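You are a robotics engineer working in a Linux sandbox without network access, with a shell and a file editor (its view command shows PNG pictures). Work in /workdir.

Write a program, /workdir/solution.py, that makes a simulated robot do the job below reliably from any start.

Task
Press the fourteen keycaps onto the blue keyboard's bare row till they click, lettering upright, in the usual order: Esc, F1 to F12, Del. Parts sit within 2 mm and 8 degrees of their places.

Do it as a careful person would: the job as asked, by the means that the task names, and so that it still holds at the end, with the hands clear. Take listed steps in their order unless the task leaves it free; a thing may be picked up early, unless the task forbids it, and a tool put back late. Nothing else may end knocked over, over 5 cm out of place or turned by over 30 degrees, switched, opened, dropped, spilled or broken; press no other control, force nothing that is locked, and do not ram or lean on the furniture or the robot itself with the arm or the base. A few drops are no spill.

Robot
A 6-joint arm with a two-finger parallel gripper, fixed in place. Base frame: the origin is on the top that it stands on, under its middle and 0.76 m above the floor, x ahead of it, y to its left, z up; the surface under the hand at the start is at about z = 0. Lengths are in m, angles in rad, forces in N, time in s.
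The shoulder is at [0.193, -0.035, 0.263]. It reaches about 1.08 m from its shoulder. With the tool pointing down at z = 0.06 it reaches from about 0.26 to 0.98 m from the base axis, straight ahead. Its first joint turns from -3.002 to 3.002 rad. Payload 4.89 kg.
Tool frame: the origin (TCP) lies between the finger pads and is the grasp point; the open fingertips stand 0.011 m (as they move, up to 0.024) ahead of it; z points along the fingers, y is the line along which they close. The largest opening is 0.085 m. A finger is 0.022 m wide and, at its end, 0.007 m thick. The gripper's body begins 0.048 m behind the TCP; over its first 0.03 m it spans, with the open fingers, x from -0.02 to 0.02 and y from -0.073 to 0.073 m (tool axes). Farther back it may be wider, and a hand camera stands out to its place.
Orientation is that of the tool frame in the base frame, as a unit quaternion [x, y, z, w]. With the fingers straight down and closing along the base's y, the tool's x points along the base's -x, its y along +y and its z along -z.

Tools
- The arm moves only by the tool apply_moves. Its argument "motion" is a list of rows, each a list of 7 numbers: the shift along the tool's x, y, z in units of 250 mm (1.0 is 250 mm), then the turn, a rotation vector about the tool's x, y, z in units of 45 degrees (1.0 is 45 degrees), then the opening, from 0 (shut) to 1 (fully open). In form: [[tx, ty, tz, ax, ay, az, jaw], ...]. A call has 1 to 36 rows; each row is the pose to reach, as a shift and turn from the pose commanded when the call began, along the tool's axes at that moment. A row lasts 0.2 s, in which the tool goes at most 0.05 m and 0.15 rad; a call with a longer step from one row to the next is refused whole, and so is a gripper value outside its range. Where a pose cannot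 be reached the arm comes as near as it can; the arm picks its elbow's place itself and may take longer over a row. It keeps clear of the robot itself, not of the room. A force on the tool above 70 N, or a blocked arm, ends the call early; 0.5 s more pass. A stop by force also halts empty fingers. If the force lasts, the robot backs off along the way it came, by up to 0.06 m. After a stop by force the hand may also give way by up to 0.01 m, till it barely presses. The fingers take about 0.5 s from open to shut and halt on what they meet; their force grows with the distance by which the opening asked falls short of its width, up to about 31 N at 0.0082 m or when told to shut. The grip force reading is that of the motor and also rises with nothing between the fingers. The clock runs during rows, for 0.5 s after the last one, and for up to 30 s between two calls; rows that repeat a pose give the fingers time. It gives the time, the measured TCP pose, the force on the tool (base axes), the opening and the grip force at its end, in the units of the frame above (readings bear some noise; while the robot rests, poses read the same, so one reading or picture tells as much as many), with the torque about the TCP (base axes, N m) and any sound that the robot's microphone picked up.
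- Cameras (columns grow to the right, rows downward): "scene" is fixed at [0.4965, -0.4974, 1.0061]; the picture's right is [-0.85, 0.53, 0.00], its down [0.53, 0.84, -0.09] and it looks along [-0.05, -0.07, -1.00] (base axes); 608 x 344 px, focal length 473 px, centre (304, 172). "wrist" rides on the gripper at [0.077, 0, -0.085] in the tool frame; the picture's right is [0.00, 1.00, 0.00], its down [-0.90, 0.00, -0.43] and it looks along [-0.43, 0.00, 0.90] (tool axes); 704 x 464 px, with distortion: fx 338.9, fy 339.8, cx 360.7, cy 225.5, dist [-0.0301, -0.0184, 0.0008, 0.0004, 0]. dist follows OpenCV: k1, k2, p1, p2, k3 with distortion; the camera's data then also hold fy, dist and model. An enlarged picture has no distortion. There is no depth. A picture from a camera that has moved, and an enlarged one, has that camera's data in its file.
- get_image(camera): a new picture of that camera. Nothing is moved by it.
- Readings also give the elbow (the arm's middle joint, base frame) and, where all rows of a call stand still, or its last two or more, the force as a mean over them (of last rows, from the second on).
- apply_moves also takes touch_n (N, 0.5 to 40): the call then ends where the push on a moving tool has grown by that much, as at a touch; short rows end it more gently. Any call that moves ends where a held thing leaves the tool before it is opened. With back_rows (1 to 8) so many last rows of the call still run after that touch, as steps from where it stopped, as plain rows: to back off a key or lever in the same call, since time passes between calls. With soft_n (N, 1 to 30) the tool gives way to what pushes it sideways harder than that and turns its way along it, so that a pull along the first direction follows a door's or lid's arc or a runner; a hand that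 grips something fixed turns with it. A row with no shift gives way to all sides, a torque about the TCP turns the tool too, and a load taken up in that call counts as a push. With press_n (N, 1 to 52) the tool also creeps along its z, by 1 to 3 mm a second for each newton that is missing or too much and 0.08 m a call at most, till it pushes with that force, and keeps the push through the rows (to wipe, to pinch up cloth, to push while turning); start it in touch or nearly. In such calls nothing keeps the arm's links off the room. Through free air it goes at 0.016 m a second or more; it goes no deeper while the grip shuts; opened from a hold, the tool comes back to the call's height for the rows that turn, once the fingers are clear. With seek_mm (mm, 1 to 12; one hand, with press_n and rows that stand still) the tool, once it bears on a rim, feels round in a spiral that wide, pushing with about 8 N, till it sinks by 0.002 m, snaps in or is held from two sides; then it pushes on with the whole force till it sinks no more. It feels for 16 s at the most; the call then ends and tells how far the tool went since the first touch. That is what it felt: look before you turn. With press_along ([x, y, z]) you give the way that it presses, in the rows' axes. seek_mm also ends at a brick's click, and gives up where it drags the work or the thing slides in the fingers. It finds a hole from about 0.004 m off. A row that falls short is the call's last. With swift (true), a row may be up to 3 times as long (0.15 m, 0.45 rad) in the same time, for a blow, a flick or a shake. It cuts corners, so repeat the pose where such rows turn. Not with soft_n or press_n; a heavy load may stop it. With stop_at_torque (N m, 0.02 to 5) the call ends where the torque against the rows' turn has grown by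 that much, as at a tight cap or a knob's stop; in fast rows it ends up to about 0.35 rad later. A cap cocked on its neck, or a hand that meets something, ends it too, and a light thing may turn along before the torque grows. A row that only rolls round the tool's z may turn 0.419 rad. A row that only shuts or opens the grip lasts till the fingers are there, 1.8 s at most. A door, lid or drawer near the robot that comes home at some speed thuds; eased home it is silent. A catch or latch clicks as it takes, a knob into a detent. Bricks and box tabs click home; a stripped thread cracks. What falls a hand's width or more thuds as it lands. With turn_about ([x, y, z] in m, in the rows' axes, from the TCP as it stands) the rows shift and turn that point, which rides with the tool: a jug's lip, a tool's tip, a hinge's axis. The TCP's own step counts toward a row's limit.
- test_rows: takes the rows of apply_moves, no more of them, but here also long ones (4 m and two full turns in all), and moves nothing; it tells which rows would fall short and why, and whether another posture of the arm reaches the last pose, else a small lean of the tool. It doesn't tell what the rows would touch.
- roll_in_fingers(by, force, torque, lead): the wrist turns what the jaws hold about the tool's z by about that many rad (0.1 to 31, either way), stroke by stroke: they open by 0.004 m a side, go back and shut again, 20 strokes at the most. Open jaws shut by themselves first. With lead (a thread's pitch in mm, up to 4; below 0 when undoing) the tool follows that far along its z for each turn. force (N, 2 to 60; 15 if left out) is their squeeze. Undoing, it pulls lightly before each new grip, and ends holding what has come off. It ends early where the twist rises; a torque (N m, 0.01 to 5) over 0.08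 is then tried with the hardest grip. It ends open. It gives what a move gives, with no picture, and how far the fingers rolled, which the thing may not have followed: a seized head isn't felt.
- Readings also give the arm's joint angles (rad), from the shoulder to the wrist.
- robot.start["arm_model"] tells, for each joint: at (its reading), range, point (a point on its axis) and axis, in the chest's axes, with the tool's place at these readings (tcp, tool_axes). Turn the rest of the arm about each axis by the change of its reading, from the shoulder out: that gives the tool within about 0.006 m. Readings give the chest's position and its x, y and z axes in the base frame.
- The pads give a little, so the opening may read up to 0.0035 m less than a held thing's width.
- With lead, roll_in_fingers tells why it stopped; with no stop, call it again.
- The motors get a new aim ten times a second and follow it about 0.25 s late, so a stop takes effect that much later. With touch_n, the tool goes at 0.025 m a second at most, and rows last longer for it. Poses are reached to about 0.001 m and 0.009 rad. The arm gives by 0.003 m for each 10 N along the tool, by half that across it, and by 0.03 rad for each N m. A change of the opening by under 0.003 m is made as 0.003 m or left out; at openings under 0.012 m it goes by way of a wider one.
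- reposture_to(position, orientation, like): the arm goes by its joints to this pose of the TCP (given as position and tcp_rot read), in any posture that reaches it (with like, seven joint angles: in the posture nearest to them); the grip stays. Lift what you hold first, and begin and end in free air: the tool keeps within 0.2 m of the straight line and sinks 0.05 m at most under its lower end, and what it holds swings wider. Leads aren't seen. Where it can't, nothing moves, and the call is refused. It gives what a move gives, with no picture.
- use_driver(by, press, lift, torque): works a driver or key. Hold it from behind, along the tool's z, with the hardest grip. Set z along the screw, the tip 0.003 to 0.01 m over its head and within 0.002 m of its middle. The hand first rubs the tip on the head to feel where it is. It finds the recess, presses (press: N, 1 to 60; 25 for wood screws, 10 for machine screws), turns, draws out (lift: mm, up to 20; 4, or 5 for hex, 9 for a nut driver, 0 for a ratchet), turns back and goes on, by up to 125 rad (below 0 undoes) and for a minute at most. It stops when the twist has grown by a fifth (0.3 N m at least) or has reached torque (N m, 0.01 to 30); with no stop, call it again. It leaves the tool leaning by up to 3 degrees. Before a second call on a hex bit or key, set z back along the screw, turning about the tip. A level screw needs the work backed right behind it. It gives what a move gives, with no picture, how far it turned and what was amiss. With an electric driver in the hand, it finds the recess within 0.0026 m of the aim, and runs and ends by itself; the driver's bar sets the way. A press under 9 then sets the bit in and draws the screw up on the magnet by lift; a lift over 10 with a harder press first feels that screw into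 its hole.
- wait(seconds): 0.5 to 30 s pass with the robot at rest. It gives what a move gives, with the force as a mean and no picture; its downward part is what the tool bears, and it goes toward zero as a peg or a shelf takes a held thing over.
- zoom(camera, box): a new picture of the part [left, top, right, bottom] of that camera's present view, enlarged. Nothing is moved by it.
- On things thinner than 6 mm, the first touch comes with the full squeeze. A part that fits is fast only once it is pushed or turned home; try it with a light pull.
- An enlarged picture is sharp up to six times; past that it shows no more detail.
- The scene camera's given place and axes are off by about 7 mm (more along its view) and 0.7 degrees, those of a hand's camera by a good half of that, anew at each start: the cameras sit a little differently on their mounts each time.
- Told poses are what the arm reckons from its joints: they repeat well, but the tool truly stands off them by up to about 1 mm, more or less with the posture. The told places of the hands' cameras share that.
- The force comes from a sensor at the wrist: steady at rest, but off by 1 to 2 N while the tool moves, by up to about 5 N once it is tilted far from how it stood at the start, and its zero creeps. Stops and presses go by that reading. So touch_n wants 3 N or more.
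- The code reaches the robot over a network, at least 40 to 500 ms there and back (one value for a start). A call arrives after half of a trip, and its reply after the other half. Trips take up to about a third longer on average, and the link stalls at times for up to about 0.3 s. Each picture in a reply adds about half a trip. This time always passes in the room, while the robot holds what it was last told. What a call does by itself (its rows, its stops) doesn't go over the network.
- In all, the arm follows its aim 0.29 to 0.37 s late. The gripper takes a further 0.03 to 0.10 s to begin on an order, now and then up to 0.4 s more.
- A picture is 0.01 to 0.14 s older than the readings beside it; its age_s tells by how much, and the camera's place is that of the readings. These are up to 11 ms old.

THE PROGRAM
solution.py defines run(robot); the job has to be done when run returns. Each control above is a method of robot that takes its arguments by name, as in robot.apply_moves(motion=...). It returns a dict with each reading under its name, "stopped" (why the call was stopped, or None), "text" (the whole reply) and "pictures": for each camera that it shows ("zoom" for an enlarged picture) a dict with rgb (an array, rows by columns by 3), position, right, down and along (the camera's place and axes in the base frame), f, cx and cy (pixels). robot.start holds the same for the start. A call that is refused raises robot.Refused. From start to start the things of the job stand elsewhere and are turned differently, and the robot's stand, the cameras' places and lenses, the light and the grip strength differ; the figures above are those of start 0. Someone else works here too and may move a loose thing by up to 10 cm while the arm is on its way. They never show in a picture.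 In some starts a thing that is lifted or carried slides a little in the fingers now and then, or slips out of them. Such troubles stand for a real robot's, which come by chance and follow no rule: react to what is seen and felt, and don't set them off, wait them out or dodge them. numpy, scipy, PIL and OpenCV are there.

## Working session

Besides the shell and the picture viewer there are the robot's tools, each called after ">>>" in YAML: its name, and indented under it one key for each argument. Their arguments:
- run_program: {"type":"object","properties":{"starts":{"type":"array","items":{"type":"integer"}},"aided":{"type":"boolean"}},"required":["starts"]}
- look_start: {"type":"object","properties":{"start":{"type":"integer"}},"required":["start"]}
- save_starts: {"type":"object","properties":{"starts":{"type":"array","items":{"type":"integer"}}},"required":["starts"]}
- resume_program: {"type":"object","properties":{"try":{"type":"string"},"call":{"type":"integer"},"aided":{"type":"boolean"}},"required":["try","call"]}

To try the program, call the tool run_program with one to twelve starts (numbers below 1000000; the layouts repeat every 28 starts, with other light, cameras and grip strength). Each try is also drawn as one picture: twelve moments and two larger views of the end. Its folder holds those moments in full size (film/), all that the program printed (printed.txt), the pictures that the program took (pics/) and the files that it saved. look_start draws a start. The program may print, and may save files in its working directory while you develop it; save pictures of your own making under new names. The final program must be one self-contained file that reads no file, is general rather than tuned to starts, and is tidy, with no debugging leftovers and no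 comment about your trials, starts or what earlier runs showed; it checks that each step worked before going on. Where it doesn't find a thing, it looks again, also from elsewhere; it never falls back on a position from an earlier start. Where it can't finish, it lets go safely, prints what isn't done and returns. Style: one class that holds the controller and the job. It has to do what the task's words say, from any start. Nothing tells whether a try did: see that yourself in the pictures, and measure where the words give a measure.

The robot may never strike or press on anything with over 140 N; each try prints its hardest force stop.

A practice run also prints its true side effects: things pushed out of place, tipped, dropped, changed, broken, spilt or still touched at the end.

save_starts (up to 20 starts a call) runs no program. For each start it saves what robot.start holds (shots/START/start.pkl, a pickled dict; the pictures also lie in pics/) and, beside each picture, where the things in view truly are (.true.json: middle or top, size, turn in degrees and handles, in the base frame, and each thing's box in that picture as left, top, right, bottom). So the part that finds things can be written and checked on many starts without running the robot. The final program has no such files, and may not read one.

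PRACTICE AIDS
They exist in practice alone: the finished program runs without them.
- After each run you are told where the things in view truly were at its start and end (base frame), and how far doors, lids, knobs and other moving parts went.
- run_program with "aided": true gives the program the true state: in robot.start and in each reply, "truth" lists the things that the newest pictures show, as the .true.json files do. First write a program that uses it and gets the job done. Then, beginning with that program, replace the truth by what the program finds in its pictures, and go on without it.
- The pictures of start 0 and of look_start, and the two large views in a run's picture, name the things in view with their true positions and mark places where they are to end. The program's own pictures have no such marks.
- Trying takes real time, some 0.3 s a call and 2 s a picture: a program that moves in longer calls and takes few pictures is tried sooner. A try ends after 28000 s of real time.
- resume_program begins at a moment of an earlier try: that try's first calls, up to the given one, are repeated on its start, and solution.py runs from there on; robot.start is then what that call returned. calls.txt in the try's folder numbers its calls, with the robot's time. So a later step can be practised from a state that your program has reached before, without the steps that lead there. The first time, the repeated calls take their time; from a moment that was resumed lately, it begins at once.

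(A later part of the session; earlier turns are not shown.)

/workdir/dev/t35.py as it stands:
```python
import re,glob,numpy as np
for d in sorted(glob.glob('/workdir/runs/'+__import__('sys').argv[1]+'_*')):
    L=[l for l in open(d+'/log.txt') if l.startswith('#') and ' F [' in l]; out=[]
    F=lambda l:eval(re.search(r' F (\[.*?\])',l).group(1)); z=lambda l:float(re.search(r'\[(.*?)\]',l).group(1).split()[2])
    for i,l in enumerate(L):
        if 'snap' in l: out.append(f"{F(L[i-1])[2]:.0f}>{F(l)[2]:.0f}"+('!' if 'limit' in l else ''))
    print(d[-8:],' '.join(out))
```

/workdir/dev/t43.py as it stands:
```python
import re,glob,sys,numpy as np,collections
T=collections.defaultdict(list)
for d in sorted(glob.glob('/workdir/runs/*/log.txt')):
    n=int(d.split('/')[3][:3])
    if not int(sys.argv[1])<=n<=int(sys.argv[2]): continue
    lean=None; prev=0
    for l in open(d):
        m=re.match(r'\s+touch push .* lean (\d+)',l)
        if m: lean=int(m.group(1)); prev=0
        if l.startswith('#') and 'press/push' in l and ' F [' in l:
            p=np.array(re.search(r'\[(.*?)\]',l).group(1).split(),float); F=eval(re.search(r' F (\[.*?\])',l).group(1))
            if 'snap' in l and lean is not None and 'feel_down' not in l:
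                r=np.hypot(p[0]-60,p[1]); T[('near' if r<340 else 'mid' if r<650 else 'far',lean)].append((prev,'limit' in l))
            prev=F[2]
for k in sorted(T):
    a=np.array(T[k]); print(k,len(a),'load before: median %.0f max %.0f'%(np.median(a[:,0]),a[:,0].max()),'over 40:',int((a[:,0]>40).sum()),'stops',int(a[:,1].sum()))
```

>>> run_program:
  starts: [1049,237,181,242,1105,88]
  aided: true

```text
start 1049: the program ran to its end; ended at 741 s after 465 calls; force stops 0; side effects: none; picture: runs/058_start1049/film.png
truly, at the start (base frame, m): blue keyboard middle [0.329, -0.072, 0.017], turned 91.0 degrees; keycap middle [0.605, 0.177, 0.006], turned 167.0 degrees; keycap middle [0.508, 0.051, 0.01], turned 127.0 degrees; keycap middle [0.534, -0.182, 0.01], turned 177.0 degrees; keycap middle [0.609, -0.014, 0.006], turned -41.0 degrees; keycap middle [0.612, 0.094, 0.006], turned 85.0 degrees; keycap middle [0.502, -0.033, 0.006], turned 166.0 degrees; keycap middle [0.616, -0.115, 0.006], turned -146.0 degrees; keycap middle [0.319, -0.303, 0.006], turned -113.0 degrees; keycap middle [0.548, -0.078, 0.01], turned -73.0 degrees; keycap middle [0.612, -0.073, 0.006], turned 81.0 degrees; keycap middle [0.614, -0.188, 0.006], turned 71.0 degrees; keycap middle [0.352, 0.138, 0.006], turned -75.0 degrees; keycap middle [0.361, -0.276, 0.006], turned -19.0 degrees; keycap middle [0.474, 0.21, 0.006], turned 173.0 degrees; drying tray middle [0.508, 0.092, 0.004], turned 90.0 degrees
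truly, at the end (base frame, m): blue keyboard middle [0.329, -0.073, 0.017], turned 91.0 degrees; keycap middle [0.278, -0.217, 0.03], turned 91.0 degrees; keycap middle [0.278, -0.188, 0.03], turned 91.0 degrees; keycap middle [0.277, -0.169, 0.03], turned 92.0 degrees; keycap middle [0.277, -0.15, 0.03], turned 91.0 degrees; keycap middle [0.276, -0.131, 0.03], turned 91.0 degrees; keycap middle [0.276, -0.103, 0.03], turned 91.0 degrees; keycap middle [0.275, -0.084, 0.03], turned 91.0 degrees; keycap middle [0.275, -0.064, 0.03], turned 91.0 degrees; keycap middle [0.274, -0.045, 0.03], turned 91.0 degrees; keycap middle [0.273, -0.017, 0.03], turned 91.0 degrees; keycap middle [0.273, 0.002, 0.03], turned 92.0 degrees; keycap middle [0.273, 0.021, 0.03], turned 91.0 degrees; keycap middle [0.272, 0.04, 0.03], turned 91.0 degrees; keycap middle [0.271, 0.069, 0.03], turned 92.0 degrees; drying tray middle [0.508, -0.152, 0.004], turned 90.0 degrees
Keyboard: the arm does not get to its goal
All fourteen caps clicked into place.
calls 465 time 740.6 cpu 16

start 237: the program ran to its end; ended at 880 s after 511 calls; force stops 1, the hardest at 70 N; side effects: none; picture: runs/058_start237/film.png
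truly, at the start (base frame, m): blue keyboard middle [0.329, -0.072, 0.017], turned 91.0 degrees; keycap middle [0.605, 0.177, 0.006], turned 167.0 degrees; keycap middle [0.508, 0.051, 0.01], turned 127.0 degrees; keycap middle [0.534, -0.182, 0.01], turned 177.0 degrees; keycap middle [0.609, -0.014, 0.006], turned -41.0 degrees; keycap middle [0.612, 0.094, 0.006], turned 85.0 degrees; keycap middle [0.502, -0.033, 0.006], turned 166.0 degrees; keycap middle [0.616, -0.115, 0.006], turned -146.0 degrees; keycap middle [0.319, -0.303, 0.006], turned -113.0 degrees; keycap middle [0.548, -0.078, 0.01], turned -73.0 degrees; keycap middle [0.612, -0.073, 0.006], turned 81.0 degrees; keycap middle [0.614, -0.188, 0.006], turned 71.0 degrees; keycap middle [0.352, 0.138, 0.006], turned -75.0 degrees; keycap middle [0.361, -0.276, 0.006], turned -19.0 degrees; keycap middle [0.474, 0.21, 0.006], turned 173.0 degrees; drying tray middle [0.508, 0.092, 0.004], turned 90.0 degrees
truly, at the end (base frame, m): blue keyboard middle [0.329, -0.072, 0.017], turned 91.0 degrees; keycap middle [0.277, -0.216, 0.03], turned 91.0 degrees; keycap middle [0.277, -0.188, 0.03], turned 91.0 degrees; keycap middle [0.276, -0.169, 0.03], turned 91.0 degrees; keycap middle [0.276, -0.149, 0.03], turned 91.0 degrees; keycap middle [0.276, -0.13, 0.03], turned 91.0 degrees; keycap middle [0.275, -0.102, 0.03], turned 92.0 degrees; keycap middle [0.275, -0.083, 0.03], turned 91.0 degrees; keycap middle [0.274, -0.064, 0.03], turned 92.0 degrees; keycap middle [0.274, -0.045, 0.03], turned 91.0 degrees; keycap middle [0.273, -0.016, 0.03], turned 90.0 degrees; keycap middle [0.273, 0.003, 0.03], turned 91.0 degrees; keycap middle [0.273, 0.022, 0.03], turned 91.0 degrees; keycap middle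 [0.272, 0.041, 0.03], turned 92.0 degrees; keycap middle [0.272, 0.07, 0.03], turned 92.0 degrees; drying tray middle [0.508, -0.152, 0.004], turned 90.0 degrees
truly, parts that move: warming plate dial turns from -90 (shut) to 90 (open) degrees: -90 at the start, -90 to -90 on the way, -90 at the end
Esc: the fingers did not shut on it
Esc: it does not lie where it was thought to
All fourteen caps clicked into place.
calls 511 time 880.0 cpu 19

start 181: the program ran to its end; ended at 820 s after 473 calls; force stops 0; side effects: none; picture: runs/058_start181/film.png
truly, at the start (base frame, m): blue keyboard middle [0.329, -0.072, 0.017], turned 91.0 degrees; keycap middle [0.605, 0.177, 0.006], turned 167.0 degrees; keycap middle [0.508, 0.051, 0.01], turned 127.0 degrees; keycap middle [0.534, -0.182, 0.01], turned 177.0 degrees; keycap middle [0.609, -0.014, 0.006], turned -41.0 degrees; keycap middle [0.612, 0.094, 0.006], turned 85.0 degrees; keycap middle [0.502, -0.033, 0.006], turned 166.0 degrees; keycap middle [0.616, -0.115, 0.006], turned -146.0 degrees; keycap middle [0.319, -0.303, 0.006], turned -113.0 degrees; keycap middle [0.548, -0.078, 0.01], turned -73.0 degrees; keycap middle [0.612, -0.073, 0.006], turned 81.0 degrees; keycap middle [0.614, -0.188, 0.006], turned 71.0 degrees; keycap middle [0.352, 0.138, 0.006], turned -75.0 degrees; keycap middle [0.361, -0.276, 0.006], turned -19.0 degrees; keycap middle [0.474, 0.21, 0.006], turned 173.0 degrees; drying tray middle [0.508, 0.092, 0.004], turned 90.0 degrees
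truly, at the end (base frame, m): blue keyboard middle [0.329, -0.072, 0.017], turned 91.0 degrees; keycap middle [0.278, -0.216, 0.03], turned 91.0 degrees; keycap middle [0.278, -0.188, 0.03], turned 91.0 degrees; keycap middle [0.277, -0.169, 0.03], turned 91.0 degrees; keycap middle [0.277, -0.15, 0.03], turned 91.0 degrees; keycap middle [0.276, -0.131, 0.03], turned 91.0 degrees; keycap middle [0.276, -0.102, 0.03], turned 91.0 degrees; keycap middle [0.275, -0.083, 0.03], turned 92.0 degrees; keycap middle [0.275, -0.064, 0.03], turned 92.0 degrees; keycap middle [0.274, -0.045, 0.03], turned 91.0 degrees; keycap middle [0.273, -0.017, 0.03], turned 91.0 degrees; keycap middle [0.273, 0.003, 0.03], turned 91.0 degrees; keycap middle [0.273, 0.022, 0.03], turned 92.0 degrees; keycap middle [0.272, 0.041, 0.03], turned 91.0 degrees; keycap middle [0.271, 0.069, 0.03], turned 92.0 degrees; drying tray middle [0.508, -0.152, 0.004], turned 90.0 degrees
All fourteen caps clicked into place.
calls 473 time 820.0 cpu 16

start 242: the program ran to its end; ended at 824 s after 480 calls; force stops 0; side effects: none; picture: runs/058_start242/film.png
truly, at the start (base frame, m): blue keyboard middle [0.334, -0.021, 0.017], turned 93.0 degrees; keycap middle [0.384, 0.19, 0.006], turned 115.0 degrees; keycap middle [0.523, -0.101, 0.01], turned 162.0 degrees; keycap middle [0.614, -0.248, 0.006], turned 43.0 degrees; keycap middle [0.576, -0.028, 0.006], turned 175.0 degrees; keycap middle [0.611, -0.063, 0.006], turned 53.0 degrees; keycap middle [0.553, 0.024, 0.01], turned 131.0 degrees; keycap middle [0.515, 0.022, 0.01], turned 85.0 degrees; keycap middle [0.524, 0.096, 0.01], turned -132.0 degrees; keycap middle [0.607, 0.182, 0.006], turned 178.0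 degrees; keycap middle [0.315, -0.247, 0.006], turned 94.0 degrees; keycap middle [0.5, -0.314, 0.006], turned 167.0 degrees; keycap middle [0.602, 0.061, 0.006], turned 3.0 degrees; keycap middle [0.611, 0.125, 0.006], turned 30.0 degrees; keycap middle [0.605, -0.14, 0.006], turned -63.0 degrees; drying tray middle [0.507, 0.092, 0.004], turned 90.0 degrees
truly, at the end (base frame, m): blue keyboard middle [0.334, -0.021, 0.017], turned 93.0 degrees; keycap middle [0.288, -0.167, 0.03], turned 93.0 degrees; keycap middle [0.287, -0.138, 0.03], turned 93.0 degrees; keycap middle [0.286, -0.119, 0.03], turned 93.0 degrees; keycap middle [0.284, -0.1, 0.03], turned 93.0 degrees; keycap middle [0.283, -0.081, 0.03], turned 93.0 degrees; keycap middle [0.282, -0.053, 0.03], turned 93.0 degrees; keycap middle [0.28, -0.033, 0.03], turned 93.0 degrees; keycap middle [0.279, -0.014, 0.03], turned 93.0 degrees; keycap middle [0.278, 0.005, 0.03], turned 93.0 degrees; keycap middle [0.276, 0.033, 0.03], turned 94.0 degrees; keycap middle [0.275, 0.052, 0.03], turned 94.0 degrees; keycap middle [0.274, 0.071, 0.03], turned 94.0 degrees; keycap middle [0.273, 0.09, 0.03], turned 94.0 degrees; keycap middle [0.271, 0.119, 0.03], turned 93.0 degrees; drying tray middle [0.507, 0.092, 0.004], turned 90.0 degrees
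All fourteen caps clicked into place.
calls 480 time 823.5 cpu 17

start 1105: the program ran to its end; ended at 772 s after 460 calls; force stops 0; side effects: none; picture: runs/058_start1105/film.png
truly, at the start (base frame, m): blue keyboard middle [0.329, -0.072, 0.017], turned 91.0 degrees; keycap middle [0.605, 0.177, 0.006], turned 167.0 degrees; keycap middle [0.508, 0.051, 0.01], turned 127.0 degrees; keycap middle [0.534, -0.182, 0.01], turned 177.0 degrees; keycap middle [0.609, -0.014, 0.006], turned -41.0 degrees; keycap middle [0.612, 0.094, 0.006], turned 85.0 degrees; keycap middle [0.502, -0.033, 0.006], turned 166.0 degrees; keycap middle [0.616, -0.115, 0.006], turned -146.0 degrees; keycap middle [0.319, -0.303, 0.006], turned -113.0 degrees; keycap middle [0.548, -0.078, 0.01], turned -73.0 degrees; keycap middle [0.612, -0.073, 0.006], turned 81.0 degrees; keycap middle [0.614, -0.188, 0.006], turned 71.0 degrees; keycap middle [0.352, 0.138, 0.006], turned -75.0 degrees; keycap middle [0.361, -0.276, 0.006], turned -19.0 degrees; keycap middle [0.474, 0.21, 0.006], turned 173.0 degrees; drying tray middle [0.508, -0.152, 0.004], turned 90.0 degrees
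truly, at the end (base frame, m): blue keyboard middle [0.329, -0.073, 0.017], turned 91.0 degrees; keycap middle [0.278, -0.217, 0.03], turned 91.0 degrees; keycap middle [0.278, -0.188, 0.03], turned 92.0 degrees; keycap middle [0.277, -0.169, 0.03], turned 91.0 degrees; keycap middle [0.277, -0.15, 0.03], turned 92.0 degrees; keycap middle [0.276, -0.131, 0.03], turned 91.0 degrees; keycap middle [0.276, -0.103, 0.03], turned 92.0 degrees; keycap middle [0.275, -0.084, 0.03], turned 91.0 degrees; keycap middle [0.275, -0.065, 0.03], turned 91.0 degrees; keycap middle [0.274, -0.046, 0.03], turned 91.0 degrees; keycap middle [0.273, -0.017, 0.03], turned 92.0 degrees; keycap middle [0.273, 0.002, 0.03], turned 89.0 degrees; keycap middle [0.272, 0.021, 0.03], turned 92.0 degrees; keycap middle [0.272, 0.04, 0.03], turned 92.0 degrees; keycap middle [0.271, 0.069, 0.03], turned 92.0 degrees; drying tray middle [0.508, -0.152, 0.004], turned 90.0 degrees
All fourteen caps clicked into place.
calls 460 time 771.5 cpu 15

start 88: the program ran to its end; ended at 706 s after 440 calls; force stops 1, the hardest at 70 N; side effects: none; picture: runs/058_start88/film.png
truly, at the start (base frame, m): blue keyboard middle [0.347, -0.023, 0.017], turned 90.0 degrees; keycap middle [0.484, 0.024, 0.01], turned -156.0 degrees; keycap middle [0.532, 0.024, 0.01], turned 174.0 degrees; keycap middle [0.536, -0.078, 0.01], turned 7.0 degrees; keycap middle [0.607, -0.156, 0.006], turned 101.0 degrees; keycap middle [0.602, 0.164, 0.006], turned -105.0 degrees; keycap middle [0.414, 0.191, 0.006], turned 65.0 degrees; keycap middle [0.612, -0.261, 0.006], turned 57.0 degrees; keycap middle [0.248, -0.216, 0.006], turned 16.0 degrees; keycap middle [0.523, 0.07, 0.01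], turned -37.0 degrees; keycap middle [0.635, 0.016, 0.006], turned 53.0 degrees; keycap middle [0.561, -0.303, 0.006], turned -37.0 degrees; keycap middle [0.62, -0.075, 0.006], turned -49.0 degrees; keycap middle [0.422, -0.215, 0.006], turned 154.0 degrees; keycap middle [0.479, -0.063, 0.01], turned -150.0 degrees; drying tray middle [0.508, 0.092, 0.004], turned 90.0 degrees
truly, at the end (base frame, m): blue keyboard middle [0.347, -0.022, 0.017], turned 90.0 degrees; keycap middle [0.292, -0.165, 0.03], turned 90.0 degrees; keycap middle [0.292, -0.136, 0.03], turned 90.0 degrees; keycap middle [0.292, -0.117, 0.03], turned 90.0 degrees; keycap middle [0.292, -0.098, 0.03], turned 90.0 degrees; keycap middle [0.292, -0.079, 0.03], turned 90.0 degrees; keycap middle [0.293, -0.051, 0.03], turned 90.0 degrees; keycap middle [0.293, -0.032, 0.03], turned 90.0 degrees; keycap middle [0.293, -0.013, 0.03], turned 90.0 degrees; keycap middle [0.293, 0.007, 0.03], turned 90.0 degrees; keycap middle [0.293, 0.035, 0.03], turned 90.0 degrees; keycap middle [0.293, 0.054, 0.03], turned 90.0 degrees; keycap middle [0.293, 0.073, 0.03], turned 90.0 degrees; keycap middle [0.293, 0.092, 0.03], turned 90.0 degrees; keycap middle [0.293, 0.121, 0.03], turned 90.0 degrees; drying tray middle [0.508, 0.092, 0.004], turned 90.0 degrees
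truly, parts that move: warming plate dial turns from -90 (shut) to 90 (open) degrees: -90 at the start, -90 to -90 on the way, -90 at the end
All fourteen caps clicked into place.
calls 440 time 705.7 cpu 15
```

```bash
cd /workdir; python3 dev/t43.py 58 58; grep -h -B5 "passed its limit" runs/058*/log.txt | cut -c1-170; python3 dev/t35.py 058; sed -n 1,14p runs/058_start1049/log.txt | cut -c1-200
```

```text
('near', 25) 82 load before: median 17 max 39 over 40: 0 stops 0
#296 zoom look_again/read/close_up
  read [ 475.   -100.     10.88] F7 0.998 [475.55 -99.65   4.87] [-0.    0.   90.75] ERR [-0.45 -0.65  0.87] [ 0.    0.   -0.25] tilt 0
  grip F7 lean 30 open 27 direct [0.19] room 0.9 q [-0.78  0.49  2.23  2.32  1.21  0.71]
#297 t504 fit/pick/feel_down 9 [ 475.5 -103.9   34.1] F [0.6, 0.0, -0.3] w 0.0273 0.2  
  touch pick False True [-0.1  -0.11  0.06] lean 30
#298 t505 fit/pick/set_opening 3 [ 475.4 -103.9   34.5] F [-0.39, -0.78, 2.48] w 0.0165 29.7  stopped in row 1: the force on the tool passed its limit at 70 N (the readin
--
#399 zoom set_on_switch/check_hold/close_up
  held F12 0.997 vs plan [ 0.09 -0.28 -0.69] [-0.09  0.73 -0.09] tip 4.7 ERR [ 0.61 -0.54 -0.35] [-0.12  0.48  0.16] tilt 1 
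  seat F12 [-0.19 -0.38  0.  ] [ 0.  0. -0.]
#400 t637 fit/set_on_switch/feel_down 10 [292.8  93.6  54.3] F [-1.3, 0.4, -4.7] w 0.0164 24.8 snap stopped in row 9: the force on the tool changed by as much as was aske
  touch set_on_switch True True [-0.4   0.4   3.17] lean 24
#401 t638 set_on_switch/let_go/set_opening 3 [292.8  93.8  53.9] F [-3.42, 3.0, 6.57] w 0.0168 0.0  stopped in row 1: the force on the tool passed its limit at 70 N (the 
tart1049 7>13 9>18 9>14 12>18 26>29 27>31 18>25 18>27 16>26 7>15 24>26 11>20 16>24 16>25
tart1105 13>18 14>18 28>34 14>19 18>24 13>18 15>20 16>20 4>7 20>26 27>30 31>38 20>23 15>20
start181 8>13 8>14 25>31 39>34 10>21 37>32 30>33 31>34 9>11 23>23 19>26 8>16 23>29 36>34
start237 9>14 -1>-8 30>37 26>27 32>36 29>36 32>40 7>16 9>12 26>31 38>37 11>11 14>20 12>12
start242 33>32 8>14 19>26 4>5 27>31 19>24 14>20 7>12 17>25 11>19 10>12 10>11 8>15 17>24
_start88 17>24 18>26 26>29 18>26 19>28 19>25 19>27 14>20 10>12 10>14 7>16 18>26 1>-5 36>37
#1 get_image _run_code/persist/find_work
#2 t2 calibrate/measure_desk/step_out 4 [498.3  98.7 265.3] F [0.2, -0.1, -0.4] w 0.0276 0.0  
#3 t4 measure_desk/look_at/travel 7 [521.1 -60.  297.6] F [-0.1, 0.1, -0.3] w 0.0276 0.2  
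#4 get_image measure_desk/look_at/picture
  desk True -0.3 [-235.42  644.58 -343.63  226.14] cam [444.76 -58.16 381.9 ]
#5 t7 find_row/look_at/travel 8 [368.6 -43.6 187.6] F [0.7, -0.5, -0.4] w 0.0276 0.0  
#6 get_image find_row/look_at/picture
  row [14] mount [-0.   -0.    0.04] [ 0.01 -0.    0.03] level 2.4 ERR [-1.58  4.23  2.43] [0.   0.   0.28]
#7 t12 persist/calibrate/travel 20 [287.3 -89.  155.6] F [0.2, 0.3, 0.2] w 0.0276 0.1  
#8 t16 persist/calibrate/travel 18 [ 226.2 -122.9  132.2] F [0.4, 0.4, 0.8] w 0.0276 0.1  
#9 t17 persist/calibrate/travel 3 [ 226.2 -122.8  132.2] F [0.2, 0.4, 0.9] w 0.0276 0.0  
#10 t18 persist/calibrate/travel 3 [ 226.2 -122.8  132.2] F [0.7, 0.3, 0.9] w 0.0276 0.0  
!! Keyboard: the arm does not get to its goal
#11 t19 persist/get_clear/rise 2 [ 226.2 -122.8  132.2] F [0.15, 0.37, 0.78] w 0.0276 0.0  
```

```bash
cd /workdir; ls; ls dev | head -100; wc src/*.py; cat dev/build.py; cat dev/ed.py
```

```text
dev
pics
runs
shots
solution.py
src
start0
tmp
ba1.py
ba2.py
ba3.py
base.py
build.py
desk0.py
drop.py
e1.py
e2.py
e3.py
e4.py
e5.py
ed.py
fin.py
final_v1.py
final_v2.py
geo.py
hook.py
kin0.py
last.sh
lib.py
look.py
mont.py
o.png
o2.png
old_desk.pkl
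only_survey.py
p.sh
p_room.py
p_self.py
probe.py
rep.py
shift.py
short.py
show.py
sol.py
sol_v1.py
t1.py
t10.py
t11.py
t12.py
t13.py
t14.npy
t14.py
t15.npy
t15.py
t16.py
t17.py
t18.py
t19.py
t2.py
t20.py
t21.py
t22.py
t23.py
t24.py
t25.py
t26.py
t27.py
t28.py
t29.py
t3.py
t30.py
t31.py
t32.py
t33.py
t34.py
t35.py
t36.py
t37.py
t38.pkl
t38.py
t39.py
t4.py
t40.py
t41.py
t42.py
t43.py
t5.py
t6.py
t7.py
t8.py
t9.py
tile.py
tmpl.py
tmpl2.py
tmpl3.py
tmpl4.py
  247  1678 11512 src/a_head.py
  263  1792 13848 src/b_vision.py
  788  4505 41472 src/c_job.py
 1298  7975 66832 total
import sys,os
R='/workdir/'
parts=[p for p in ('a_head.py','b_vision.py','c_job.py') if os.path.exists(R+'src/'+p)]
s=''.join(open(R+'src/'+p).read() for p in parts).replace('@LETTERS@',open(R+'tmp/letters.txt').read())
open(R+'dev/sol.py','w').write(s)
for h in sys.argv[1:]: s+='\n'+open(R+'dev/'+h).read()
if len(parts)==3: open(R+'solution.py','w').write(s)
def sub(f,*pairs):
    p='/workdir/src/'+f; s=open(p).read()
    for a,b in zip(pairs[::2],pairs[1::2]):
        assert s.count(a)==1,(s.count(a),a); s=s.replace(a,b)
    open(p,'w').write(s)
def block(f,start,end,new):
    p='/workdir/src/'+f; s=open(p).read(); a=s.index(start); b=s.index(end,a+1) if end else len(s)
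    open(p,'w').write(s[:a]+new+s[b:])
```

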